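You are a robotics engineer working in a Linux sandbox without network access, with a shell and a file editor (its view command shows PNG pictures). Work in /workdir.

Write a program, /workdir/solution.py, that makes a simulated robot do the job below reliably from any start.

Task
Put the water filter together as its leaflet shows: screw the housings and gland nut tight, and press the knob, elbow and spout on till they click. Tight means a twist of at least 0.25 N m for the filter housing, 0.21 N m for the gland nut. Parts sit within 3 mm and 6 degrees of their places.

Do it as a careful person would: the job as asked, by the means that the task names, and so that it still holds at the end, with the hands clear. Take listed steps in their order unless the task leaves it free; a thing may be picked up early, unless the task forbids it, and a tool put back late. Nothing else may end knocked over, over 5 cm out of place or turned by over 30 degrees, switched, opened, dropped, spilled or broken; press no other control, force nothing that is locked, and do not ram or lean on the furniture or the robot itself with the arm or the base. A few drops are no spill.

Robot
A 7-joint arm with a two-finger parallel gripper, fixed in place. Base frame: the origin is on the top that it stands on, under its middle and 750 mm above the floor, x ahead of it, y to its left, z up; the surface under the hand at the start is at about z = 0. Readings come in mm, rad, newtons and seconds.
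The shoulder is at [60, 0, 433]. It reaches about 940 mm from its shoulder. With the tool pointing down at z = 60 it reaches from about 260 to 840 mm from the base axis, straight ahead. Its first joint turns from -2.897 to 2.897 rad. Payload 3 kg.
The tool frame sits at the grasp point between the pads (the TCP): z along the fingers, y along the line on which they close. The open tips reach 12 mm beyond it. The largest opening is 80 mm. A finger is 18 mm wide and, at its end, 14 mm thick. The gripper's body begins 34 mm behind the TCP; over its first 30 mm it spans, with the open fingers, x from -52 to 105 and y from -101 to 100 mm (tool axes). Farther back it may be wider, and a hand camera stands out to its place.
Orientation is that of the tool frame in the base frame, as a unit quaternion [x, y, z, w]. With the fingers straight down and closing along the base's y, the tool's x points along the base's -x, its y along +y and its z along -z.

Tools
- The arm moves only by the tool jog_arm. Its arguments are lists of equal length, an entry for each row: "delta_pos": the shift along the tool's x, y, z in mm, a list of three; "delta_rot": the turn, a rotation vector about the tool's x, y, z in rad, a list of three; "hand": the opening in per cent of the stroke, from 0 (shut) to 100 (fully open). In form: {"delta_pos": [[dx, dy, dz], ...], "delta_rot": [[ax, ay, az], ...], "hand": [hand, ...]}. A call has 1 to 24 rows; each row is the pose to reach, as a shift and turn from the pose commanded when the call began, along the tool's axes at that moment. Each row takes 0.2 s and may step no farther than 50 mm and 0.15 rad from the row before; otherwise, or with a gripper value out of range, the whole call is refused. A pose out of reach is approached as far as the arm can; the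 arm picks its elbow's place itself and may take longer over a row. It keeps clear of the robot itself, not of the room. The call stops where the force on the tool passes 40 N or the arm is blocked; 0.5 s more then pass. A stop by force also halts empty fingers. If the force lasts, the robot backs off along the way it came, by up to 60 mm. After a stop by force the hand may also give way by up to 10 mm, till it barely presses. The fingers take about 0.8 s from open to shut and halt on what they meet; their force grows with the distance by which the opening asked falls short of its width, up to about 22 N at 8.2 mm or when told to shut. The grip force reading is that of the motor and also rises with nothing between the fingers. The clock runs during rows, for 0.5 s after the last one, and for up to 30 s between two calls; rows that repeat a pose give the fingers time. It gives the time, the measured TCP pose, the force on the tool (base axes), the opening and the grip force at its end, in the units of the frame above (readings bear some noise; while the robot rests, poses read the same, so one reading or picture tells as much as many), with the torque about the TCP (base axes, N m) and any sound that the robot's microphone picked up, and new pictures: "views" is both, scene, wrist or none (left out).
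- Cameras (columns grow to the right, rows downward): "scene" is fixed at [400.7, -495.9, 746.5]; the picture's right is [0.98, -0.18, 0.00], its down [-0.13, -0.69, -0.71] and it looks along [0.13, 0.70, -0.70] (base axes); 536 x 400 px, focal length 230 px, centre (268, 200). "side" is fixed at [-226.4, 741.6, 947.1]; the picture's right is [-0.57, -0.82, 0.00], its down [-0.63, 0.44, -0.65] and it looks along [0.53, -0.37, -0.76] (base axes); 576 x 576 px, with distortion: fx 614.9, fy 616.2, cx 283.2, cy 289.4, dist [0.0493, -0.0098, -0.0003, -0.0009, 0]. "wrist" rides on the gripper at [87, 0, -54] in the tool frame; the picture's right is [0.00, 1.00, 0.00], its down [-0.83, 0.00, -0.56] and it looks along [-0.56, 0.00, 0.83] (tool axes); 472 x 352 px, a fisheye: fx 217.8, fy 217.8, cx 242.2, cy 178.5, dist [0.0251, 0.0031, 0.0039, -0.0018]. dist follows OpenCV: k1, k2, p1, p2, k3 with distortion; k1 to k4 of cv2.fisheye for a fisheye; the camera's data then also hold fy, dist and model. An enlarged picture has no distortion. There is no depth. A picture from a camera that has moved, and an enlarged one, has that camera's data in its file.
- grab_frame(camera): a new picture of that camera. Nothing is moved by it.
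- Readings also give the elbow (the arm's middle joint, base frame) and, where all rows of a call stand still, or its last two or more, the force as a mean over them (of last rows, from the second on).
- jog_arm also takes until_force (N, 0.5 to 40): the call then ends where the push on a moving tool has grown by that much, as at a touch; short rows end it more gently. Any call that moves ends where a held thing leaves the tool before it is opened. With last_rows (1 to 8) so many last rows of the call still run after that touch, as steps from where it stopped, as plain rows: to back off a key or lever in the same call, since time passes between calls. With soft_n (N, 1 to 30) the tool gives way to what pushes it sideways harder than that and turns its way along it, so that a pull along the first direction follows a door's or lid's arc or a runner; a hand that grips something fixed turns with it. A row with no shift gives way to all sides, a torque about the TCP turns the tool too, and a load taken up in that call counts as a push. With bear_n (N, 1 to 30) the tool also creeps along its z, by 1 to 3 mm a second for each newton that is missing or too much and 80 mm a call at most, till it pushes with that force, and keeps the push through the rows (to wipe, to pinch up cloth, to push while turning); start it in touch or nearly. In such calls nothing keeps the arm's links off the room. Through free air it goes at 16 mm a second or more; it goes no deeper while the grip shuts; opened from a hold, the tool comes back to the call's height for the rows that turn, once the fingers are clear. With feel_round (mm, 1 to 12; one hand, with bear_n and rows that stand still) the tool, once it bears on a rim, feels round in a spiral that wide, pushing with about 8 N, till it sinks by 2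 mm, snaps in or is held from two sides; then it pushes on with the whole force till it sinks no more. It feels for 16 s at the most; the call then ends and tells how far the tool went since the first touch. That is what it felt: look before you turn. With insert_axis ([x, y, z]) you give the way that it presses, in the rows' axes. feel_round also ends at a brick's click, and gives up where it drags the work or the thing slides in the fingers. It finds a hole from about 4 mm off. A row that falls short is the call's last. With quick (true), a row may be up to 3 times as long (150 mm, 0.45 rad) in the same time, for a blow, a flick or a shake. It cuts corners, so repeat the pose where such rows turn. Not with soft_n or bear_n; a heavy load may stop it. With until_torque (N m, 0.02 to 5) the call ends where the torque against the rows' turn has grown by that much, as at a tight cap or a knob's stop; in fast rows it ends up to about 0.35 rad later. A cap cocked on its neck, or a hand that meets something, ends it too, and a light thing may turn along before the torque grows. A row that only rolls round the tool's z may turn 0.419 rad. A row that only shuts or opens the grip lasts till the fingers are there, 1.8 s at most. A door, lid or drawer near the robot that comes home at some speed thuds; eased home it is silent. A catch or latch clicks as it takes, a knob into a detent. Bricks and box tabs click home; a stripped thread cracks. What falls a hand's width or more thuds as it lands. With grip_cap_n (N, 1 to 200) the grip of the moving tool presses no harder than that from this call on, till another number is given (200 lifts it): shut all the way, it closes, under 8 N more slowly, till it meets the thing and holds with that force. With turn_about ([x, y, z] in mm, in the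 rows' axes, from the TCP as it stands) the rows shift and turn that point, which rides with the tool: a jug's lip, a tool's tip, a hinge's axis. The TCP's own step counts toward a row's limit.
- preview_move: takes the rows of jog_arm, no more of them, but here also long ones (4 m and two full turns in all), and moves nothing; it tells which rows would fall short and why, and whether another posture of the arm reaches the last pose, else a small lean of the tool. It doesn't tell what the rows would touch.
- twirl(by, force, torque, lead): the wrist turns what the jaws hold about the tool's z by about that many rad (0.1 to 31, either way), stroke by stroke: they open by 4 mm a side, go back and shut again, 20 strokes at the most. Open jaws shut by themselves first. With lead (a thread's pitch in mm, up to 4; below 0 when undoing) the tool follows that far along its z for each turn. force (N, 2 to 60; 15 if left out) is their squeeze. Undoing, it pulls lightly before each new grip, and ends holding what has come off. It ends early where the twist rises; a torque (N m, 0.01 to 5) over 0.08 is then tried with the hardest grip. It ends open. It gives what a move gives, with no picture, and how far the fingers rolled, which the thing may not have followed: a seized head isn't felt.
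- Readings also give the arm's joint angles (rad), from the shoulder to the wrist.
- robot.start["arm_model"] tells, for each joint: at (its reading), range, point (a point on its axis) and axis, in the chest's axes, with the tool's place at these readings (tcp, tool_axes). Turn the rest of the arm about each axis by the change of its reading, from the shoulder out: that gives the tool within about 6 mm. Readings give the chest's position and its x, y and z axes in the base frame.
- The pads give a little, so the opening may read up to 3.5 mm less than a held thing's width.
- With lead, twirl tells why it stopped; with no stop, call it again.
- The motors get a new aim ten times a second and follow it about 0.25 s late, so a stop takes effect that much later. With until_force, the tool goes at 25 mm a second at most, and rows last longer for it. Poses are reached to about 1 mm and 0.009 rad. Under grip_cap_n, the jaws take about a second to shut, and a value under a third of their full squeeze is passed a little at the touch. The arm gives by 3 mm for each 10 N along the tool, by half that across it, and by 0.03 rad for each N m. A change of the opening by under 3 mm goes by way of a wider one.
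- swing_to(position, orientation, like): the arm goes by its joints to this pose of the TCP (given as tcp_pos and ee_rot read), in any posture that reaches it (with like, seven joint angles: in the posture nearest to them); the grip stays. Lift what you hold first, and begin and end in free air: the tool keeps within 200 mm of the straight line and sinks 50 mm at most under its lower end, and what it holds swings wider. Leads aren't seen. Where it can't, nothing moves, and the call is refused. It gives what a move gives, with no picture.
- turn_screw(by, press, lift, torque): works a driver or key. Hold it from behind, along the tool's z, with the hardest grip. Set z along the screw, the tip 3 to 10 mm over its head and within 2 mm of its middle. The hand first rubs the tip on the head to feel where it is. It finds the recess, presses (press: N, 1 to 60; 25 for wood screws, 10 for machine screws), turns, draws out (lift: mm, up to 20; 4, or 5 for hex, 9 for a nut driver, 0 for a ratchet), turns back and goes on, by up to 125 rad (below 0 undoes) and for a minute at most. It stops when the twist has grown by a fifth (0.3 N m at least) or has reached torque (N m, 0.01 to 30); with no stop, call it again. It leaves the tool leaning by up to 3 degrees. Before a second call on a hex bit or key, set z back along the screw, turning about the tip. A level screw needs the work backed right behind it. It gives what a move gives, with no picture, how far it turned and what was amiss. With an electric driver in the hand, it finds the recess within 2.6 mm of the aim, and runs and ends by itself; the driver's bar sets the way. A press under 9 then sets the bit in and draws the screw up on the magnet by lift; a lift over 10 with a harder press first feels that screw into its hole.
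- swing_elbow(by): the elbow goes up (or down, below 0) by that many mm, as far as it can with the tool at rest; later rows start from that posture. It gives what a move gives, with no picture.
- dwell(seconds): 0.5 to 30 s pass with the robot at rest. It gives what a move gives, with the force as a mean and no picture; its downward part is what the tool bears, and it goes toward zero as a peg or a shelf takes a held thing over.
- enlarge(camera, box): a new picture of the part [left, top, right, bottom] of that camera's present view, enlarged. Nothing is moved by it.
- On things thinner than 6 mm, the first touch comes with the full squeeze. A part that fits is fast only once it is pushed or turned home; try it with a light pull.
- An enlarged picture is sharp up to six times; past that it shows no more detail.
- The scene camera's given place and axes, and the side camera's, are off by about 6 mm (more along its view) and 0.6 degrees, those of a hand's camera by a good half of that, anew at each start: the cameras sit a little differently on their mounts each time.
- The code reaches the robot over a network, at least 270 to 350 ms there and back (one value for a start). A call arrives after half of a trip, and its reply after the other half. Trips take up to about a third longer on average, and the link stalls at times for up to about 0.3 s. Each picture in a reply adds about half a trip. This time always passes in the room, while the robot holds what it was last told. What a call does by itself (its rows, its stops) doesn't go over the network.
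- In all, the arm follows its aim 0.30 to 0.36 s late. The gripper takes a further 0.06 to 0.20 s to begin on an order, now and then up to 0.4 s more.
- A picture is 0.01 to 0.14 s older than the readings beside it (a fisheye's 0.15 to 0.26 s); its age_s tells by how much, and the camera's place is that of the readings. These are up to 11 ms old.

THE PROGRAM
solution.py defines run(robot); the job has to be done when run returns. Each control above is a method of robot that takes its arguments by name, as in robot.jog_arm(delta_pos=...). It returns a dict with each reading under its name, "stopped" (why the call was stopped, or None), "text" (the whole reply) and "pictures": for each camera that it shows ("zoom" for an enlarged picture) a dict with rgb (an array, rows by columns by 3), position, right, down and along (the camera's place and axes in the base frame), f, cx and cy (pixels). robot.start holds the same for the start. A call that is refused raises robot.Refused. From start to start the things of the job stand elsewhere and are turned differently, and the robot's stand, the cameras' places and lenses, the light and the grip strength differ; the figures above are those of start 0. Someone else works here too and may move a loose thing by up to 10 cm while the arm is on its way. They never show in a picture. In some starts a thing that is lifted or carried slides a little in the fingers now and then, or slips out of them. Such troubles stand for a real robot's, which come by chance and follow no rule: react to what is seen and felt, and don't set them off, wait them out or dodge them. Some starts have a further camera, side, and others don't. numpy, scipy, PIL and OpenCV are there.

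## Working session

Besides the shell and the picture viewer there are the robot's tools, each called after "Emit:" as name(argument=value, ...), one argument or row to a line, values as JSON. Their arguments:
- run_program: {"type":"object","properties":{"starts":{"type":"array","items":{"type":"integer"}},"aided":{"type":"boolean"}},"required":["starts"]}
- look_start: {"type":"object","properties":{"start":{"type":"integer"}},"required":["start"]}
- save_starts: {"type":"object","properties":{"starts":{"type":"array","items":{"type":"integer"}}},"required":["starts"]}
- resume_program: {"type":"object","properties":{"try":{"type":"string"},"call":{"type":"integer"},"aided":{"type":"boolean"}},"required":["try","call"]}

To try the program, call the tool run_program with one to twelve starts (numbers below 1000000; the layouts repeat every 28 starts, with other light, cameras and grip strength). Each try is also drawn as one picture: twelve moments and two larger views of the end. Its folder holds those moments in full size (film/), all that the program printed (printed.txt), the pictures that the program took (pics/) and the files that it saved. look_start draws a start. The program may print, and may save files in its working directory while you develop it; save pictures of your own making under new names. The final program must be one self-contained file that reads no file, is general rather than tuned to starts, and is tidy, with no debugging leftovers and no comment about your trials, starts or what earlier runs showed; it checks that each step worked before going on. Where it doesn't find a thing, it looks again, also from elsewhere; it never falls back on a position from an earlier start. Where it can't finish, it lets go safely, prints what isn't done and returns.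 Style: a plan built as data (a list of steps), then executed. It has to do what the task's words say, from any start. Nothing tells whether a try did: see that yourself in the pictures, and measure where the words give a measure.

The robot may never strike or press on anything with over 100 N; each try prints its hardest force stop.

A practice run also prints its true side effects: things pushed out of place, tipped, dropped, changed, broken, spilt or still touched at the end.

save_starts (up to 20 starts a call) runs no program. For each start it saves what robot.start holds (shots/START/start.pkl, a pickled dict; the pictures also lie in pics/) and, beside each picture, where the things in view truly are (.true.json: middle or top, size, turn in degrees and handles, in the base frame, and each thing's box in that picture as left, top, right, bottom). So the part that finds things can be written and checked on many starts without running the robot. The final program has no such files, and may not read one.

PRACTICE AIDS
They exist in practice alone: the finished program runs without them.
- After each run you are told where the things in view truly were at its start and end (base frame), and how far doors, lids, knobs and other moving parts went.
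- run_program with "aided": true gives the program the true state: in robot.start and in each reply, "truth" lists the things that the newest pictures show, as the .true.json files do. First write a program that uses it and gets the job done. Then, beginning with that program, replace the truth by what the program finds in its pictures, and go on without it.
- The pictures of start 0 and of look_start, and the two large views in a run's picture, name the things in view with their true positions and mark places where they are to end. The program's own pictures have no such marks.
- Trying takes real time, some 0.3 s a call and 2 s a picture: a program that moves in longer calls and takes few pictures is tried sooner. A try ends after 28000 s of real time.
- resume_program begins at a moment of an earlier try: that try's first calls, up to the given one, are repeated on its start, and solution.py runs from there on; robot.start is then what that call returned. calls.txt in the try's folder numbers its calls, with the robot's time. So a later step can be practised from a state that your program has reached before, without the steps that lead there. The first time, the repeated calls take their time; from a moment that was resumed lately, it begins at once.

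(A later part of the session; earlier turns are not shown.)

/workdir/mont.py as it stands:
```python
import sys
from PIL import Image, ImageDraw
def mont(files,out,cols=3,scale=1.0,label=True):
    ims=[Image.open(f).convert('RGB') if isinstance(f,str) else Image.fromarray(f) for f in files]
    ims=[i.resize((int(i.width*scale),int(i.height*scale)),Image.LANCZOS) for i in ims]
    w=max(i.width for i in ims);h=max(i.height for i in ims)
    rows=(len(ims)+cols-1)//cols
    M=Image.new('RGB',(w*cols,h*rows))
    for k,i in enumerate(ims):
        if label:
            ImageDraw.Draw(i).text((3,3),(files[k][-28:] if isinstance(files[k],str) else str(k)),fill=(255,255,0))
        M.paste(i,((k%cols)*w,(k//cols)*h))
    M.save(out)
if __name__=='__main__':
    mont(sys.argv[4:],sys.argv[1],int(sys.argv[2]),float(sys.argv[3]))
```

```bash
cd /workdir && cat src/10_geometry.py src/20_kinematics.py
```

```text
"""Assemble the water filter as its leaflet shows.

Lengths are in mm and angles in rad. Poses are 4x4 matrices in the robot's base frame.
The hand camera finds the filter base, is calibrated on it, and then finds every part by
fitting the part's outline to the picture. Grips and arm postures are chosen against a
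model of the room, and each part is checked by feel and by sight once it is on.
"""
import math
from dataclasses import dataclass, field

import cv2
import numpy as np
from scipy.spatial.transform import Rotation

X, Y, Z = np.eye(3)
DEG = math.pi / 180


class Trouble(Exception):
    """An action did not work; the step may be tried again."""


# ---------------------------------------------------------------- poses and solids

def unit(v):
    v = np.asarray(v, float)
    return v / (np.linalg.norm(v, axis=-1, keepdims=True) + 1e-12)


def shift(*v):
    """A translation, given as x, y, z or as an array of vectors."""
    v = np.asarray(v[0] if len(v) == 1 else v, float)
    T = np.tile(np.eye(4), v.shape[:-1] + (1, 1))
    T[..., :3, 3] = v
    return T


def turn(axis, angle=1.0):
    """A rotation about an axis; either may be an array of them."""
    v = np.asarray(axis, float) * np.asarray(angle, float)[..., None]
    T = shift(np.zeros(v.shape))
    T[..., :3, :3] = Rotation.from_rotvec(v.reshape(-1, 3)).as_matrix().reshape(v.shape + (3,))
    return T


def inverse(T):
    out = shift(-np.einsum("...ji,...j->...i", T[..., :3, :3], T[..., :3, 3]))
    out[..., :3, :3] = np.swapaxes(T[..., :3, :3], -1, -2)
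    return out


def apply(T, points):
    return np.asarray(points, float) @ np.swapaxes(T[..., :3, :3], -1, -2) + (
        T[..., None, :3, 3] if np.ndim(points) > 1 else T[..., :3, 3])


def rotvec(T):
    return Rotation.from_matrix(T[..., :3, :3]).as_rotvec()


def heading(v):
    return math.atan2(v[1], v[0])


def wrap(angle):
    return (angle + math.pi) % math.tau - math.pi


def between(u, v):
    return math.acos(np.clip(unit(u) @ unit(v), -1, 1))


def aligning(u, v):
    """The smallest rotation that takes direction u to direction v."""
    axis = np.cross(u, v)
    if np.linalg.norm(axis) < 1e-9:
        axis = np.cross(u, X if abs(unit(u)[0]) < 0.9 else Y)
    return turn(unit(axis), between(u, v))


def about(point, rotation):
    return shift(point) @ rotation @ shift(-np.asarray(point, float))


def blend(A, B, shares):
    """Poses on the straight way from A to B."""
    shares = np.asarray(shares, float)
    T = A @ turn(rotvec(inverse(A) @ B), shares)
    T[..., :3, 3] = A[:3, 3] + shares[..., None] * (B[:3, 3] - A[:3, 3])
    return T


@dataclass
class Solid:
    """A box, or a cylinder along its z, given by the pose of its middle and its half sizes."""
    pose: np.ndarray
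    half: np.ndarray
    round: bool = False

    def moved(self, T):
        return Solid(T @ self.pose, self.half, self.round)

    def distance(self, points):
        local = np.abs((points - self.pose[:3, 3]) @ self.pose[:3, :3])
        if self.round:
            a, b = np.hypot(local[..., 0], local[..., 1]) - self.half[0], local[..., 2] - self.half[2]
            return np.hypot(np.maximum(a, 0), np.maximum(b, 0)) + np.minimum(np.maximum(a, b), 0)
        a, b, c = np.moveaxis(local - self.half, -1, 0)
        outside = np.sqrt(np.maximum(a, 0) ** 2 + np.maximum(b, 0) ** 2 + np.maximum(c, 0) ** 2)
        return outside + np.minimum(np.maximum(np.maximum(a, b), c), 0)

    def blocks(self, points, eye, shrink=0.3):
        """Whether the solid stands between each point and the eye."""
        p = (points - self.pose[:3, 3]) @ self.pose[:3, :3]
        d = (eye - points) @ self.pose[:3, :3] + 1e-9
        half = np.maximum(self.half - shrink, 1e-3)
        t0, t1 = (-half - p) / d, (half - p) / d
        enter, leave = np.minimum(t0, t1).max(-1), np.maximum(t0, t1).min(-1)
        if self.round:
            a, b = (d[..., :2] ** 2).sum(-1), (p[..., :2] * d[..., :2]).sum(-1)
            root = np.sqrt(np.maximum(b * b - a * ((p[..., :2] ** 2).sum(-1) - half[0] ** 2), 0))
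            enter, leave = np.maximum(enter, (-b - root) / a), np.minimum(leave, (root - b) / a)
        return np.maximum(enter, 0) < np.minimum(leave, 1)


def box(x, y, z):
    low, high = np.array([x, y, z], float).T
    return Solid(shift((low + high) / 2), (high - low) / 2)


def rod(a, b, radius):
    a, b = np.array(a, float), np.array(b, float)
    half = np.array([radius, radius, np.linalg.norm(b - a) / 2])
    return Solid(shift((a + b) / 2) @ aligning(Z, b - a), half, True)


def post(z0, z1, radius, x=0.0, y=0.0):
    return rod((x, y, z0), (x, y, z1), radius)


def clearance(centres, radii, solids, enough=60.0):
    """The least gap between sets of spheres (..., n, 3) and the solids, counted up to `enough`."""
    gap = np.full(centres.shape[:-2], enough)
    flat = centres.reshape((-1,) + centres.shape[-2:])
    middle = flat.mean(1)
    spread = (np.linalg.norm(flat - middle[:, None], axis=-1) + radii).max(-1) + enough
    for solid in solids:
        near = solid.distance(middle) < spread
        if near.any():
            view = gap.reshape(-1)
            view[near] = np.minimum(view[near], (solid.distance(flat[near]) - radii).min(-1))
    return gap


# ---------------------------------------------------------------- the robot's shape and joints

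SHOULDER = np.array([60.0, 0.0, 433.0])
LINKS = [(0, 0, 0), (0, 0, -1), (0, 316, 1), (82.5, 0, 1), (-82.5, 384, -1), (0, 0, 1), (88, 0, 1)]
LOW = np.array([-2.862, -1.728, -2.862, 0.105, -2.862, -0.576, -3.648])
HIGH = np.array([2.862, 1.728, 2.862, 3.037, 2.862, 3.124, 2.077])
WRIST_TO_TCP = 207.0
STROKE = 80.0
DOWN = turn(Y, math.pi)
CAMERA = shift(87, 0, -53.6) @ turn(Y, -34.17 * DEG) @ turn(Z, math.pi / 2)

STAND = [box((-200, 146), (-136, 211), (70, 100)), post(0, 70, 95), post(100, 1300, 30, -160, 168),
         post(100, 200, 72, 60), box((-95, 60), (-70, 70), (100, 185)), post(200, 433, 60, 60)]

ARM_BALLS = np.array([  # link, centre in the link's frame, radius
    (1, 0, -75, 0, 58), (1, 0, -30, 0, 60), (1, 0, -35, -70, 56),
    (2, 0, 0, 30, 60), (2, 0, 0, 75, 58), (2, 0, -65, 35, 56), (2, 0, -120, 0, 58), (2, 0, -170, 0, 58),
    (3, 0, 0, -60, 56), (3, 0, 0, -105, 58), (3, 82, 60, 0, 54), (3, 82, 20, 0, 55), (3, 40, 25, -35, 55),
    (4, 0, 0, 20, 55), (4, 0, 0, 60, 54), (4, -82, 100, 0, 57), (4, -82, 60, 0, 55), (4, -40, 35, 25, 55),
    (5, 0, 30, 0, 50), (5, 0, 78, 0, 50), (5, 0, 0, -225, 57), (5, 0, 45, -180, 46), (5, 0, 72, -135, 35),
    (5, 0, 85, -95, 33), (5, 0, 92, -55, 35),
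    (6, 0, 0, 5, 50), (6, 88, 35, 0, 46), (6, 88, 0, 0, 46), (6, 88, -22, 0, 45), (6, 45, 10, 5, 47)], float)
ARM_LINK = ARM_BALLS[:, 0].astype(int)

HAND_BALLS = np.array(
    [(0, y, -54, 20) for y in np.linspace(-81, 81, 9)]
    + [(0, y, z, 24) for y in np.linspace(-76, 78, 7) for z in (-72, -90)]
    + [(x, y, -40, 6) for y in np.linspace(-92, 92, 13) for x in (-14, 14)]
    + [(-41, y, z, 12) for y in (-4, 4) for z in (-58, -70)]
    + [(-50, y, z, 3) for y in (-13, 13) for z in (-49, -64, -79)]
    + [(93, 0, -66, 15), (42, 0, -89, 9), (57, 0, -83, 9), (72, 0, -76, 9)]
    + [(x, y, z, 2) for x, z in ((76, -62), (97, -51), (109, -70), (91, -81)) for y in (-11, 11)]
    + [(0, 0, -138, 46), (-14, -64, -131, 24), (14, -64, -131, 24), (0, 90, -115, 15)]
    + [(33 * math.cos(a), 33 * math.sin(a), -121, 12) for a in np.arange(8) * math.tau / 8], float)
FINGER_BALLS = np.array(
    [(x, y, z, 2) for x in (-7, 7) for y in (2, 12) for z in (-4, 9.7)] + [(0, 7, 3, 7), (0, 2, 9.7, 2), (0, 12, 9.7, 2)]
    + [(x, 12.5, -15, 6.5) for x in (-4, 4)] + [(x, 18, -28, 7.5) for x in (-4, 4)], float)


def hand_balls(gap):
    """Spheres (x, y, z, radius) that fill the hand, in the tool frame, at this opening."""
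    finger = FINGER_BALLS + (0, gap / 2, 0, 0)
    return np.concatenate([HAND_BALLS, finger, finger * (1, -1, 1, 1)])


def spin(angle):
    c, s = np.cos(angle), np.sin(angle)
    R = np.zeros(np.shape(angle) + (3, 3))
    R[..., 0, 0], R[..., 0, 1], R[..., 1, 0], R[..., 1, 1], R[..., 2, 2] = c, -s, s, c, 1
    return R


def link_frames(q):
    """Poses of the seven links and of the tool, for joint readings (..., 7)."""
    angles = np.asarray(q, float) * (1, 1, 1, -1, 1, -1, 1) + (0, 0, 0, 0, 0, math.pi, 0)
    T, frames = shift(SHOULDER), []
    for i, (a, d, quarter) in enumerate(LINKS):
        joint = shift(np.zeros(angles.shape[:-1] + (3,)) + (a, 0, d))
        joint[..., :3, :3] = spin(angles[..., i])
        T = T @ LINK_TWIST[quarter] @ joint
        frames.append(T)
    return np.stack(frames + [T @ FLANGE], -3)


LINK_TWIST = {quarter: turn(X, quarter * math.pi / 2) for quarter in (-1, 0, 1)}
FLANGE = shift(0, 0, WRIST_TO_TCP) @ turn(Z, math.pi)


def postures(T, count=48):
    """All joint settings that reach the tool poses T (n, 4, 4), and the index of the pose for each."""
    q7 = np.linspace(LOW[6] + 0.06, HIGH[6] - 0.06, count) + np.zeros((len(T), 1))
    tip = LINK_TWIST[1][:3, :3]
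    R7 = (T[:, :3, :3] * (-1, -1, 1))[:, None]
    R6 = R7 @ spin(-q7) @ tip.T
    wrist = T[:, None, :3, 3] - WRIST_TO_TCP * R7[..., 2] - 88 * R6[..., 0]
    back = np.einsum("...ji,...j->...i", R6, SHOULDER - wrist)
    upper, fore = math.hypot(316, 82.5), math.hypot(384, 82.5)
    cos4 = (upper ** 2 + fore ** 2 - (back ** 2).sum(-1)) / (2 * upper * fore)
    q4 = math.pi + math.atan2(82.5, 316) + math.atan2(82.5, 384) - np.arccos(np.clip(cos4, -1, 1))
    vx = 82.5 - 82.5 * np.cos(q4) + 316 * np.sin(q4)
    vy = -384 - 82.5 * np.sin(q4) - 316 * np.cos(q4)
    sin5 = back[..., 2] / vx
    solvable = (np.abs(cos4) < 1) & (np.abs(sin5) < 1)
    index = np.nonzero(solvable)[0]
    R6, back, q4, q7, vx, vy, sin5 = (a[solvable] for a in (R6, back, q4, q7, vx, vy, sin5))
    found = []
    for q5 in (np.arcsin(sin5), wrap(math.pi - np.arcsin(sin5))):
        bend = np.arctan2(vy, vx * np.cos(q5)) - np.arctan2(back[:, 1], back[:, 0])
        R3 = R6 @ spin(-bend) @ tip.T @ spin(-q5) @ tip @ spin(q4) @ tip.T
        q1, q2 = np.arctan2(R3[:, 1, 2], R3[:, 0, 2]), np.arccos(np.clip(R3[:, 2, 2], -1, 1))
        q3, q6 = np.arctan2(R3[:, 2, 1], -R3[:, 2, 0]), wrap(math.pi - bend - 1.3) + 1.3
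        found.append(np.stack([q1, q2, q3, q4, q5, q6, q7], -1))
        found.append(np.stack([wrap(q1 + math.pi), -q2, wrap(q3 + math.pi), q4, q5, q6, q7], -1))
    q, index = np.concatenate(found), np.tile(index, 4)
    allowed = joint_room(q) > 0
    return q[allowed], index[allowed]


def joint_room(q):
    return np.minimum(q - LOW, HIGH - q).min(-1)


def follow(q, target):
    """The least change of the joints q (n, 7) that takes the tool to a nearby pose; NaN if none does."""
    q = q.copy()
    for _ in range(4):
        frames = link_frames(q)
        tool, axes = frames[:, 7], frames[:, :7, :3, 2] * np.array([1, 1, 1, -1, 1, -1, 1])[:, None]
        J = np.concatenate([np.cross(axes, tool[:, None, :3, 3] - frames[:, :7, :3, 3]) / 300, axes], -1)
        twist = np.cross(tool[:, :3, :3], target[..., :3, :3], axis=-2).sum(-1) / 2
        error = np.concatenate([(target[..., :3, 3] - tool[:, :3, 3]) / 300, twist], -1)
        q += (J @ np.linalg.solve(np.swapaxes(J, 1, 2) @ J + 1e-4 * np.eye(6), error[..., None]))[..., 0]
    q[np.abs(error).max(-1) > 0.003] = np.nan
    return q


def arm_gaps(q, solids, balls):
    """For joints q (n, 7): the arm's gap to the room, and the gap of arm and hand to the robot itself."""
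    frames = link_frames(q)
    links = frames[:, ARM_LINK - 1]
    centres = np.einsum("nkij,kj->nki", links[..., :3, :3], ARM_BALLS[:, 1:4]) + links[..., :3, 3]
    radii = ARM_BALLS[:, 4]
    moving, near, far = ARM_LINK >= 3, ARM_LINK <= 2, ARM_LINK >= 5
    outer = np.concatenate([centres[:, far], apply(frames[:, 7], balls[:, :3])], 1)
    outer_radii = np.concatenate([radii[far], balls[:, 3]])
    own = np.minimum(clearance(centres[:, moving], radii[moving], STAND), clearance(outer, outer_radii, STAND[2:]))
    for k in np.flatnonzero(near):
        apart = np.linalg.norm(outer - centres[:, k, None], axis=-1) - outer_radii - radii[k]
        own = np.minimum(own, apart.min(-1))
    return clearance(centres[:, moving], radii[moving], solids), own
```

```bash
cd /workdir && cat dev/core.py dev/meas.py && cat solution.py | head -150
```

```text
import math, pickle, time
import numpy as np, cv2
from scipy.spatial.transform import Rotation as Rot
def unit(v):
    v=np.asarray(v,float); return v/np.linalg.norm(v)
def down(yaw):
    c,s=math.cos(yaw),math.sin(yaw)
    return np.array([[c,-s,0],[s,c,0],[0,0,1.]])@np.diag([-1.,1,-1])
def rv(v): return Rot.from_rotvec(v).as_matrix()
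class Arm:
    def __init__(s,robot):
        s.r=robot; s.take(robot.start); s.hand=min(100,robot.start['finger_gap']/0.8); s.cp,s.cR=s.p.copy(),s.R.copy(); s.log=[]
    def take(s,r):
        s.last=r; s.p=np.array(r['tcp_pos'],float); s.R=Rot.from_quat(r['ee_rot']).as_matrix(); s.q=np.array(r['joint angles'])
        return r
    def sync(s): s.cp,s.cR=s.p.copy(),s.R.copy()
    def go(s,p=None,R=None,hand=None,step=45,rstep=0.14,hold=0,**kw):
        p=s.cp if p is None else np.array(p,float); R=s.cR if R is None else R
        if hand is not None: s.hand=hand
        while True:
            d=s.cR.T@(p-s.cp); w=Rot.from_matrix(s.cR.T@R).as_rotvec()
            n=max(1,math.ceil(max(np.linalg.norm(d)/step,np.linalg.norm(w)/rstep)))
            m=min(n,24-hold)
            fr=[(i+1)/n for i in range(m)]+([1.0]*hold if m==n else [])
            r=s.take(s.r.jog_arm(delta_pos=[(d*f).tolist() for f in fr],delta_rot=[(w*f).tolist() for f in fr],hand=[s.hand]*len(fr),**kw))
            s.cp=s.cp+s.cR@d*fr[-1]; s.cR=s.cR@rv(w*fr[-1])
            if r['stopped'] or any(k in kw for k in('bear_n','soft_n')): s.sync(); return r
            if m==n: return r
    def show(s,tag=''):
        r=s.last
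        extra=[l for l in r['text'].split('\n') if l.split(':')[0] not in('time_s','tcp_pos','ee_rot','wrist_force','moment','finger_gap','grasp_force','joint angles','elbow','chest position','chest axes')]
        print(tag,'t',r['time_s'],'p',r['tcp_pos'],'err',np.round(s.p-s.cp,1),np.round(Rot.from_matrix(s.cR.T@s.R).as_rotvec(),3),'F',r['wrist_force'],'M',r['moment'],'gap',r['finger_gap'],r['grasp_force'],'q',r['joint angles'],'|',r['stopped'],'|',extra)
    def zoom(s,P,half=40,cam='wrist',pic=None):
        if pic is None:
            if cam=='wrist': pic=dict(s.r.start['pictures']['wrist']); pic['position']=s.p+s.R@[87,0,-54]; pic['right']=s.R@[0,1,0]; pic['down']=s.R@unit([-.8273,0,-.5617]); pic['along']=s.R@unit([-.5617,0,.8273])
            else: pic=s.r.start['pictures'][cam]
        u,v=project(pic,np.array([P],float))[0]
        H,W=pic['rgb'].shape[:2]
        u=min(max(u,half),W-half); v=min(max(v,half),H-half)
        z=s.r.enlarge(camera=cam,box=[int(u-half),int(v-half),int(u+half),int(v+half)])['pictures']['zoom']
        s.log.append((z,s.p.copy(),s.R.copy())); return z
def project(pic,P):
    A=np.array([pic['right'],pic['down'],pic['along']],float)
    c=(P-np.array(pic['position'],float))@A.T
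    f=pic['f']; fy=pic.get('fy',f)
    if pic.get('model')=='fisheye':
        r=np.hypot(c[...,0],c[...,1])+1e-9; t=np.arctan2(r,c[...,2]); k=pic['dist']
        td=t*(1+k[0]*t**2+k[1]*t**4+k[2]*t**6+k[3]*t**8)
        x,y=c[...,0]/r*td,c[...,1]/r*td
    else:
        x,y=c[...,0]/c[...,2],c[...,1]/c[...,2]
        if 'dist' in pic:
            k1,k2,p1,p2,k3=pic['dist']; r2=x*x+y*y; g=1+k1*r2+k2*r2**2+k3*r2**3
            x,y=x*g+2*p1*x*y+p2*(r2+2*x*x),y*g+p1*(r2+2*y*y)+2*p2*x*y
    return np.stack([pic['cx']+f*x,pic['cy']+fy*y],-1)
def truth(r,name): return [t for t in r.get('truth',[]) if name in t['name']]
def rays(pic,uv):
    uv=np.asarray(uv,float); f=pic['f']; x=(uv[...,0]-pic['cx'])/f; y=(uv[...,1]-pic['cy'])/pic.get('fy',f)
    if pic.get('model')=='fisheye':
        td=np.hypot(x,y)+1e-9; t=td.copy(); k=pic['dist']
        for _ in range(6): t=td/(1+k[0]*t**2+k[1]*t**4+k[2]*t**6+k[3]*t**8)
        c=np.stack([x/td*np.sin(t),y/td*np.sin(t),np.cos(t)],-1)
    else:
        if 'dist' in pic:
            k1,k2,p1,p2,k3=pic['dist']; x0,y0=x,y
            for _ in range(6):
                r2=x*x+y*y; g=1+k1*r2+k2*r2**2+k3*r2**3
                x,y=(x0-2*p1*x*y-p2*(r2+2*x*x))/g,(y0-p1*(r2+2*y*y)-2*p2*x*y)/g
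        c=np.stack([x,y,np.ones_like(x)],-1); c/=np.linalg.norm(c,axis=-1,keepdims=True)
    return c@np.array([pic['right'],pic['down'],pic['along']],float)
def onplane(pic,uv,z):
    d=rays(pic,uv); o=np.array(pic['position'],float); return o+d*((z-o[2])/d[...,2])[...,None]
import sys; sys.path.insert(0,'/workdir/tmp'); sys.path.insert(0,'/workdir')
from lib import *
from scipy.optimize import least_squares
from mont import mont
np.set_printoptions(precision=2,suppress=True,linewidth=200)
def fixed(pic,m):
    A=np.array([pic['right'],pic['down'],pic['along']],float); o=dict(pic)
    o['position']=pic['position']+A.T@m[:3]; A2=rv(np.array(m[3:])/1000).T@A
    o['right'],o['down'],o['along']=A2; return o
def feat(rgb):
    I=cv2.GaussianBlur(rgb.astype(np.float32),(0,0),1.0); S=I.sum(-1)+30
    return np.dstack([S/np.median(S)*0.4,3*(I[...,0]-I[...,2])/S,3*(I[...,0]-I[...,1])/S]).astype(np.float32)
def cyl(x,y,z0,z1,r,fl='tbs'): return (np.array([x,y,z0],float),np.array([x,y,z1],float),r,fl)
def hits(C,P,eye,eps=0.3):
    out=np.zeros(len(P),bool); D=eye-P
    for a,b,r,fl in C:
        L=np.linalg.norm(b-a)
        if L<2*eps or 'h' in fl: continue
        ax=(b-a)/L; h=(P-a)@ax; dh=D@ax+1e-9; p=P-a-h[:,None]*ax; d=D-dh[:,None]*ax
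        A=(d*d).sum(1)+1e-9; B=(p*d).sum(1); disc=B*B-A*((p*p).sum(1)-(r-eps)**2); s=np.sqrt(np.maximum(disc,0))
        t0,t1=(eps-h)/dh,(L-eps-h)/dh
        out|=(disc>0)&(np.maximum(np.maximum((-B-s)/A,np.minimum(t0,t1)),0)<np.minimum((-B+s)/A,np.maximum(t0,t1)))
    return out
def samples(C,eye,n=48):
    P=[];T=[]
    for a,b,r,fl in C:
        if 'l' in fl:
            t=np.linspace(.05,.95,30)[:,None]; P.append(a+(b-a)*t); T.append(np.tile(unit(b-a),(30,1))); continue
        ax=unit(b-a); e=eye-a; e=e-(e@ax)*ax; D=np.linalg.norm(e); u=e/D; v=np.cross(ax,u)
        t=np.linspace(0,2*math.pi,n,endpoint=False)[:,None]
        for k,c in(('b',a),('t',b)):
            if k in fl: P.append(c+r*(np.cos(t)*u+np.sin(t)*v)); T.append(-np.sin(t)*u+np.cos(t)*v)
        if 's' in fl:
            c=min(r/D,1); t=np.linspace(.1,.9,8)[:,None]
            if 'e' in fl: t=np.linspace(.05,.95,40)[:,None]
            for sg in(-1,1):
                o=r*(c*u+sg*math.sqrt(1-c*c)*v)
                if 'e' in fl and o[:2]@(a+b)[:2]<0: continue
                P.append(a+(b-a)*t+o); T.append(np.tile(ax,(len(t),1)))
    return np.concatenate(P),np.concatenate(T)
def measure(views,model,x0,free,keep=lambda P,e:True,ws=(20,12,8,5,3,3),draw=None,percam=False):
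    names=list(x0); x=np.array([x0[k] for k in names],float); fi=[names.index(k) for k in free]
    F=[feat(v['rgb']) for v in views]
    def pts(x,i):
        d=dict(zip(names,x)); v=fixed(views[i],[d['m%d'%k] for k in range(6)]); C,R,t=model(d)
        eye=R.T@(v['position']-t); P,T=samples(C,eye); return v,C,eye,P,P@R.T+t,T@R.T
    for w in ws:
        obs=[]
        for i in range(len(views)):
            v,C,eye,P,W,T=pts(x,i); vis=~hits([c for c in C if 'l' not in c[3]],P,eye); uv=project(v,W); vis&=keep(P,eye); t=project(v,W+T*.1)-uv; n=np.stack([t[:,1],-t[:,0]],1); n/=np.linalg.norm(n,axis=1)[:,None]
            vis&=(uv>w+2).all(1)&(uv<v['rgb'].shape[0]-w-2).all(1)
            s=np.arange(-w-1,w+2); q=(uv[:,None]+n[:,None]*s[:,None]-0.5).astype(np.float32)
            pr=cv2.remap(F[i],q[...,0],q[...,1],cv2.INTER_LINEAR); g=np.linalg.norm(pr[:,2:]-pr[:,:-2],axis=-1)
            k=np.clip((g*np.exp(-(s[1:-1]/w)**2)).argmax(1),1,2*w-1); j=np.arange(len(k)); a,b,c=g[j,k-1],g[j,k],g[j,k+1]
            off=k-w+np.clip(0.5*(a-c)/np.minimum(a-2*b+c,-1e-6),-1,1)
            obs.append((vis,uv+n*off[:,None],n,np.minimum(b/.08,1)))
        def res(y,split=False):
            z=x.copy(); z[fi]=y; o=[]
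            for i,(vis,u,n,wt) in enumerate(obs):
                v,_,_,_,W,_=pts(z,i); o.append((((project(v,W)-u)*n).sum(1)*wt)[vis])
            return o if split else np.concatenate(o)
        x[fi]=least_squares(res,x[fi],loss='cauchy',f_scale=w/4,max_nfev=8,diff_step=None).x
    print('med res',[round(float(np.median(abs(r))),2) if len(r) else None for r in res(x[fi],True)])
    if draw:
        ims=[]
        for i in range(len(views)):
            v,C,eye,P,W,T=pts(x,i); im=cv2.resize(v['rgb'],None,fx=2,fy=2,interpolation=cv2.INTER_CUBIC)
            for u in project(v,W)[~hits([c for c in C if 'l' not in c[3]],P,eye)]*2: cv2.circle(im,(int(u[0]),int(u[1])),1,(255,255,0),-1)
            ims.append(im)
        mont([ims[i] for i in draw],'/workdir/tmp/a.png',min(len(draw),3),0.7)
    return dict(zip(names,x))
def show(d): print({k:round(float(v),2) for k,v in d.items()})
import math, pickle, time
import numpy as np, cv2
from scipy.spatial.transform import Rotation as Rot
def unit(v):
    v=np.asarray(v,float); return v/np.linalg.norm(v)
def down(yaw):
    c,s=math.cos(yaw),math.sin(yaw)
    return np.array([[c,-s,0],[s,c,0],[0,0,1.]])@np.diag([-1.,1,-1])
def rv(v): return Rot.from_rotvec(v).as_matrix()
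class Arm:
    def __init__(s,robot):
        s.r=robot; s.take(robot.start); s.hand=min(100,robot.start['finger_gap']/0.8); s.cp,s.cR=s.p.copy(),s.R.copy(); s.log=[]
    def take(s,r):
        s.last=r; s.p=np.array(r['tcp_pos'],float); s.R=Rot.from_quat(r['ee_rot']).as_matrix(); s.q=np.array(r['joint angles'])
        return r
    def sync(s): s.cp,s.cR=s.p.copy(),s.R.copy()
    def go(s,p=None,R=None,hand=None,step=45,rstep=0.14,hold=0,**kw):
        p=s.cp if p is None else np.array(p,float); R=s.cR if R is None else R
        if hand is not None: s.hand=hand
        while True:
            d=s.cR.T@(p-s.cp); w=Rot.from_matrix(s.cR.T@R).as_rotvec()
            n=max(1,math.ceil(max(np.linalg.norm(d)/step,np.linalg.norm(w)/rstep)))
            m=min(n,24-hold)
            fr=[(i+1)/n for i in range(m)]+([1.0]*hold if m==n else [])
            r=s.take(s.r.jog_arm(delta_pos=[(d*f).tolist() for f in fr],delta_rot=[(w*f).tolist() for f in fr],hand=[s.hand]*len(fr),**kw))
            s.cp=s.cp+s.cR@d*fr[-1]; s.cR=s.cR@rv(w*fr[-1])
            if r['stopped'] or any(k in kw for k in('bear_n','soft_n')): s.sync(); return r
            if m==n: return r
    def show(s,tag=''):
        r=s.last
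        extra=[l for l in r['text'].split('\n') if l.split(':')[0] not in('time_s','tcp_pos','ee_rot','wrist_force','moment','finger_gap','grasp_force','joint angles','elbow','chest position','chest axes')]
        print(tag,'t',r['time_s'],'p',r['tcp_pos'],'err',np.round(s.p-s.cp,1),np.round(Rot.from_matrix(s.cR.T@s.R).as_rotvec(),3),'F',r['wrist_force'],'M',r['moment'],'gap',r['finger_gap'],r['grasp_force'],'q',r['joint angles'],'|',r['stopped'],'|',extra)
    def zoom(s,P,half=40,cam='wrist',pic=None):
        if pic is None:
            if cam=='wrist': pic=dict(s.r.start['pictures']['wrist']); pic['position']=s.p+s.R@[87,0,-54]; pic['right']=s.R@[0,1,0]; pic['down']=s.R@unit([-.8273,0,-.5617]); pic['along']=s.R@unit([-.5617,0,.8273])
            else: pic=s.r.start['pictures'][cam]
        u,v=project(pic,np.array([P],float))[0]
        H,W=pic['rgb'].shape[:2]
        u=min(max(u,half),W-half); v=min(max(v,half),H-half)
        z=s.r.enlarge(camera=cam,box=[int(u-half),int(v-half),int(u+half),int(v+half)])['pictures']['zoom']
        s.log.append((z,s.p.copy(),s.R.copy())); return z
def project(pic,P):
    A=np.array([pic['right'],pic['down'],pic['along']],float)
    c=(P-np.array(pic['position'],float))@A.T
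    f=pic['f']; fy=pic.get('fy',f)
    if pic.get('model')=='fisheye':
        r=np.hypot(c[...,0],c[...,1])+1e-9; t=np.arctan2(r,c[...,2]); k=pic['dist']
        td=t*(1+k[0]*t**2+k[1]*t**4+k[2]*t**6+k[3]*t**8)
        x,y=c[...,0]/r*td,c[...,1]/r*td
    else:
        x,y=c[...,0]/c[...,2],c[...,1]/c[...,2]
        if 'dist' in pic:
            k1,k2,p1,p2,k3=pic['dist']; r2=x*x+y*y; g=1+k1*r2+k2*r2**2+k3*r2**3
            x,y=x*g+2*p1*x*y+p2*(r2+2*x*x),y*g+p1*(r2+2*y*y)+2*p2*x*y
    return np.stack([pic['cx']+f*x,pic['cy']+fy*y],-1)
def truth(r,name): return [t for t in r.get('truth',[]) if name in t['name']]
def rays(pic,uv):
    uv=np.asarray(uv,float); f=pic['f']; x=(uv[...,0]-pic['cx'])/f; y=(uv[...,1]-pic['cy'])/pic.get('fy',f)
    if pic.get('model')=='fisheye':
        td=np.hypot(x,y)+1e-9; t=td.copy(); k=pic['dist']
        for _ in range(6): t=td/(1+k[0]*t**2+k[1]*t**4+k[2]*t**6+k[3]*t**8)
        c=np.stack([x/td*np.sin(t),y/td*np.sin(t),np.cos(t)],-1)
    else:
        if 'dist' in pic:
            k1,k2,p1,p2,k3=pic['dist']; x0,y0=x,y
            for _ in range(6):
                r2=x*x+y*y; g=1+k1*r2+k2*r2**2+k3*r2**3
                x,y=(x0-2*p1*x*y-p2*(r2+2*x*x))/g,(y0-p1*(r2+2*y*y)-2*p2*x*y)/g
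        c=np.stack([x,y,np.ones_like(x)],-1); c/=np.linalg.norm(c,axis=-1,keepdims=True)
    return c@np.array([pic['right'],pic['down'],pic['along']],float)
def onplane(pic,uv,z):
    d=rays(pic,uv); o=np.array(pic['position'],float); return o+d*((z-o[2])/d[...,2])[...,None]
DH=[(0,333,0),(0,0,-1),(0,316,1),(82.5,0,1),(-82.5,384,-1),(0,0,1),(88,0,1)]
QLO=np.array([-2.862,-1.728,-2.862,0.105,-2.862,-0.576,-3.648]); QHI=np.array([2.862,1.728,2.862,3.037,2.862,3.124,2.077])
def frames(q):
    q=np.asarray(q,float); t=q*[1,1,1,-1,1,-1,1]+[0,0,0,0,0,math.pi,0]
    T=np.broadcast_to(np.eye(4),q.shape[:-1]+(4,4)).copy(); T[...,0,3]=60; T[...,2,3]=100; out=[]
    for i,(a,d,al) in enumerate(DH):
        c,s=np.cos(t[...,i]),np.sin(t[...,i]); ca=1-abs(al)
        M=np.zeros_like(T); M[...,0,0]=c; M[...,0,1]=-s; M[...,0,3]=a
        M[...,1,0]=s*ca; M[...,1,1]=c*ca; M[...,1,2]=-al; M[...,1,3]=-al*d
        M[...,2,0]=s*al; M[...,2,1]=c*al; M[...,2,2]=ca; M[...,2,3]=ca*d; M[...,3,3]=1
        T=T@M; out.append(T)
    E=np.diag([-1.,-1,1,1]); E[2,3]=207
    out.append(T@E); return np.stack(out,-3)
def rz(t):
    c,s=np.cos(t),np.sin(t); M=np.zeros(np.shape(t)+(3,3)); M[...,0,0]=c;M[...,1,1]=c;M[...,0,1]=-s;M[...,1,0]=s;M[...,2,2]=1; return M
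RX=np.array([[1.,0,0],[0,0,-1],[0,1,0]])
def ik(p,R,q7):
    """all solutions: p (...,3), R (...,3,3), q7 (...) -> q (...,4,7), ok (...,4)"""
    R7=R@np.diag([-1.,-1,1]); R6=R7@rz(-q7)@RX.T
    W=p-207*R7[...,2]-88*R6[...,0]; V=np.einsum('...ji,...j->...i',R6,np.array([60,0,433.])-W)
    L1,L2=math.hypot(316,82.5),math.hypot(384,82.5)
    c=(L1*L1+L2*L2-(V*V).sum(-1))/(2*L1*L2); ok=abs(c)<1
    q4=math.pi+math.atan2(82.5,316)+math.atan2(82.5,384)-np.arccos(np.clip(c,-1,1))
    vx=-82.5*np.cos(q4)+316*np.sin(q4)+82.5; vy=-82.5*np.sin(q4)-316*np.cos(q4)-384
    s5=V[...,2]/vx; ok=ok&(abs(s5)<1); a5=np.arcsin(np.clip(s5,-1,1)); out=[]
    wrap=lambda a:(a+math.pi)%(2*math.pi)-math.pi
    for q5 in (a5,wrap(math.pi-a5)):
        t6=np.arctan2(vy,vx*np.cos(q5))-np.arctan2(V[...,1],V[...,0])
        R3=R6@rz(-t6)@RX.T@rz(-q5)@RX@rz(q4)@RX.T
        q2=np.arccos(np.clip(R3[...,2,2],-1,1)); q1=np.arctan2(R3[...,1,2],R3[...,0,2]); q3=np.arctan2(R3[...,2,1],-R3[...,2,0])
        q6=wrap(math.pi-t6-1.3)+1.3
        for sg in (0,1):
            out.append(np.stack([wrap(q1+sg*math.pi),q2*(1-2*sg),wrap(q3+sg*math.pi),q4,q5,q6,q7+0*q4],-1))
    q=np.stack(out,-2)
    return q,ok[...,None]&((q>QLO)&(q<QHI)).all(-1)
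SPH={1:[(0,-80,0,58),(0,-30,0,62),(0,0,-70,60),(0,0,-120,62),(0,0,-170,62)],
2:[(0,0,30,60),(0,0,80,58),(0,-65,10,58),(0,-120,0,58),(0,-170,0,58)],
3:[(0,0,-60,56),(0,0,-105,60),(82,60,0,55),(82,20,0,56),(40,25,-35,56)],
4:[(0,0,20,56),(0,0,60,55),(-82,100,0,58),(-82,60,0,55),(-40,35,25,56)],
5:[(0,30,0,52),(0,82,0,50),(0,0,-225,58),(0,45,-180,48),(0,72,-135,36),(0,85,-95,34),(0,92,-55,36)],
6:[(0,0,10,52),(88,35,0,47),(88,0,0,47),(88,-20,0,47),(45,10,5,48)],
7:[(0,0,75,46),(40,0,82,30),(68,0,84,24)],
8:[(x,y,z,32) for x in (0,) for y in(-70,-35,0,35,70) for z in (-64,-80)]+[(87,0,-58,24),(60,0,-75,14),(-38,0,-60,22)]}
SL=np.array([k for k in SPH for _ in SPH[k]]); SC=np.array([s for k in SPH for s in SPH[k]],float)
def spheres(q):
    F=frames(q)[...,SL-1,:,:]
    return np.einsum('...ij,...j->...i',F[...,:3,:3],SC[:,:3])+F[...,:3,3]
def boxd(P,c,h):
    d=np.abs(P-c)-h; return np.linalg.norm(np.maximum(d,0),axis=-1)+np.minimum(d.max(-1),0)
def selfclear(q):
    C=spheres(q); r=SC[:,3]; A=SL>=5; B=SL<=2
    d=np.linalg.norm(C[...,A,None,:]-C[...,None,B,:],axis=-1)-r[A][:,None]-r[B]
    M=SL>=3
    d0=np.minimum(boxd(C[...,M,:],np.array([-27,38,85.]),np.array([173,173,15.])),boxd(C[...,M,:],np.array([10,0,140.]),np.array([60,10,45.]))-70)
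    d0=np.minimum(d0,np.linalg.norm(C[...,M,:2]-[-160,168],axis=-1)-30)-r[M]
    return np.minimum(d.min((-1,-2)),d0.min(-1))
def best(p,R,q0=None):
    q7=np.linspace(QLO[6]+.05,QHI[6]-.05,120)
    q,ok=ik(np.array(p,float),R,q7); q=q[ok]
    if not len(q): return None,-1e3
    c=selfclear(q); m=np.minimum(q-QLO,QHI-q).min(-1)
    sc=np.minimum(c,40)+np.minimum(m,.3)*100-3*np.abs(q[:,2])-3*np.abs(q[:,4])
    if q0 is not None: sc-=3*np.abs(q-q0).sum(-1)
    i=sc.argmax(); return q[i],c[i]
import sys
def run(robot):
    out=open('out.txt','w'); sys.stdout=out
    a=Arm(robot); a.show('start')
    T={t['name']:np.array(t['centre']) for t in robot.start['truth']}
    def swing(p,R,q=None):
        if q is None: q,c=best(p,R,a.q)
        if q is None: return False
        try: a.take(robot.swing_to(position=list(map(float,p)),orientation=Rot.from_matrix(R).as_quat().tolist(),like=q.tolist()))
        except robot.Refused as e: print('refused',e,np.round(q,2),selfclear(q)); return False
        a.cp,a.cR=np.array(p,float),R; a.show('swing'); return True
    def pose(P,d,yaw,pitch):
        R=down(yaw)@rv([0,math.radians(34.2-pitch),0])
        al=R@unit([-.5617,0,.8273])
```

View /workdir/start0/pics/000_side.png

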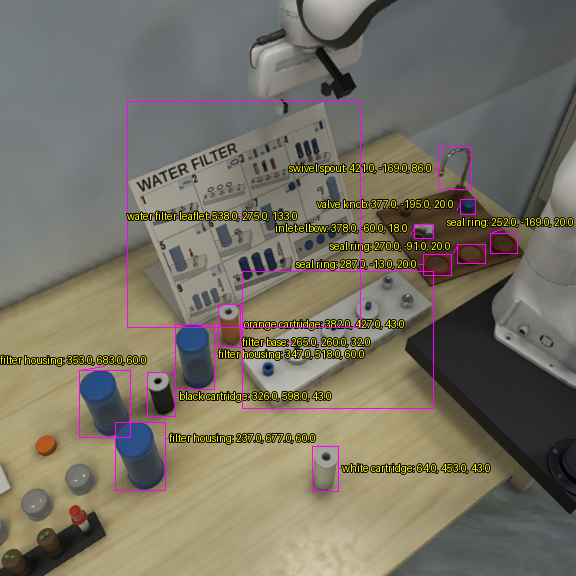

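```bash
cd /workdir && ls runs/*/ | head -80; ls pics; ls shots/0 shots/0/pics; cat shots/0/pics/*side*.true.json | head -c 3000
```

```text
runs/003_start0/:
calls.txt
film
film.png
pics
printed.txt
solution.py

runs/004_start17/:
calls.txt
film
film.png
log.pkl
pics
printed.txt
solution.py

runs/005_start17/:
calls.txt
film
film.png
log.pkl
pics
printed.txt
solution.py

runs/006_start0/:
calls.txt
film
film.png
log.pkl
out.txt
pics
printed.txt
solution.py

runs/007_start0/:
film
film.png
out.txt
pics
printed.txt
solution.py

runs/008_start0/:
calls.txt
film
film.png
log.pkl
out.txt
pics
printed.txt
solution.py

runs/009_start17/:
calls.txt
film
film.png
log.pkl
out.txt
pics
printed.txt
solution.py
shots/0:
pics
start.pkl

shots/0/pics:
000_scene.json
000_scene.png
000_scene.true.json
000_side.json
000_side.png
000_side.true.json
000_wrist.json
000_wrist.png
000_wrist.true.json
{"time_s": 0.0, "things": [{"name": "seal ring", "centre": [287.0, -13.0, 20.0], "size": [55.0, 55.0, 4.0], "yaw": -103.0, "tilt": 0, "foot_top_z": [18.0, 22.0], "box": [423, 254, 451, 275]}, {"name": "white cartridge", "centre": [64.0, 453.0, 43.0], "size": [35.0, 33.0, 85.0], "yaw": -124.0, "tilt": 0, "foot_top_z": [0.0, 85.0], "box": [312, 446, 338, 491]}, {"name": "seal ring", "centre": [270.0, -91.0, 20.0], "size": [55.0, 55.0, 4.0], "yaw": -103.0, "tilt": 0, "foot_top_z": [18.0, 22.0], "box": [457, 244, 485, 263]}, {"name": "black cartridge", "centre": [326.0, 598.0, 43.0], "size": [35.0, 33.0, 85.0], "yaw": 14.0, "tilt": 0, "foot_top_z": [0.0, 85.0], "box": [147, 372, 175, 416]}, {"name": "seal ring", "centre": [252.0, -169.0, 20.0], "size": [55.0, 55.0, 4.0], "yaw": -103.0, "tilt": 0, "foot_top_z": [18.0, 22.0], "box": [490, 233, 517, 253]}, {"name": "orange cartridge", "centre": [382.0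, 427.0, 43.0], "size": [35.0, 33.0, 85.0], "yaw": 23.0, "tilt": 0, "foot_top_z": [0.0, 85.0], "box": [218, 304, 240, 347]}, {"name": "valve spindle", "centre": [168.0, -245.0, 22.0], "size": [14.0, 14.0, 44.0], "yaw": -122.0, "tilt": 0, "foot_top_z": [0.0, 44.0]}, {"name": "filter housing", "centre": [237.0, 677.0, 60.0], "size": [56.0, 56.0, 120.0], "yaw": -158.0, "tilt": 0, "foot_top_z": [0.0, 120.0], "box": [115, 422, 165, 490]}, {"name": "filter housing", "centre": [347.0, 518.0, 60.0], "size": [56.0, 56.0, 120.0], "yaw": 32.0, "tilt": 0, "foot_top_z": [0.0, 120.0], "box": [175, 324, 214, 389]}, {"name": "filter housing", "centre": [353.0, 683.0, 60.0], "size": [56.0, 56.0, 120.0], "yaw": 45.0, "tilt": 0, "foot_top_z": [0.0, 120.0], "box": [79, 370, 130, 437]}, {"name": "gland nut", "centre": [90.0, -143.0, 7.0], "size": [31.0, 31.0, 14.0], "yaw": 77.0, "tilt": 0, "foot_top_z": [0.0, 14.0]}, {"name": "valve knob", "centre": [377.0, -195.0, 20.0], "size": [28.0, 28.0, 19.0], "yaw": 86.0, "tilt": 0, "foot_top_z": [10.0, 29.0], "box": [460, 199, 475, 214]}, {"name": "swivel spout", "centre": [421.0, -169.0, 86.0], "size": [12.0, 76.0, 153.0], "yaw": 167.0, "tilt": 1, "foot_top_z": [9.0, 163.0], "box": [438, 147, 471, 189]}, {"name": "inlet elbow", "centre": [378.0, -60.0, 18.0], "size": [33.0, 16.0, 40.0], "yaw": -39.0, "tilt": 90, "foot_top_z": [9.0, 26.0], "box": [414, 224, 433, 238]}, {"name": "water filter leaflet", "centre": [538.0, 275.0, 133.0], "size": [420.0, 193.0, 265.0], "yaw": -90.0, "tilt": 0, "foot_top_z": [0.0, 265.0], "box": [127, 101, 360, 327]}, {"name": "filter base", "centre": [265.0, 260.0, 32.0], "size": [370.0, 110.0, 64.0], "yaw": -90.0, "tilt": 0, "foot_top_z": [0.0, 64.0], "box": [242, 271, 433, 408]}]}
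```

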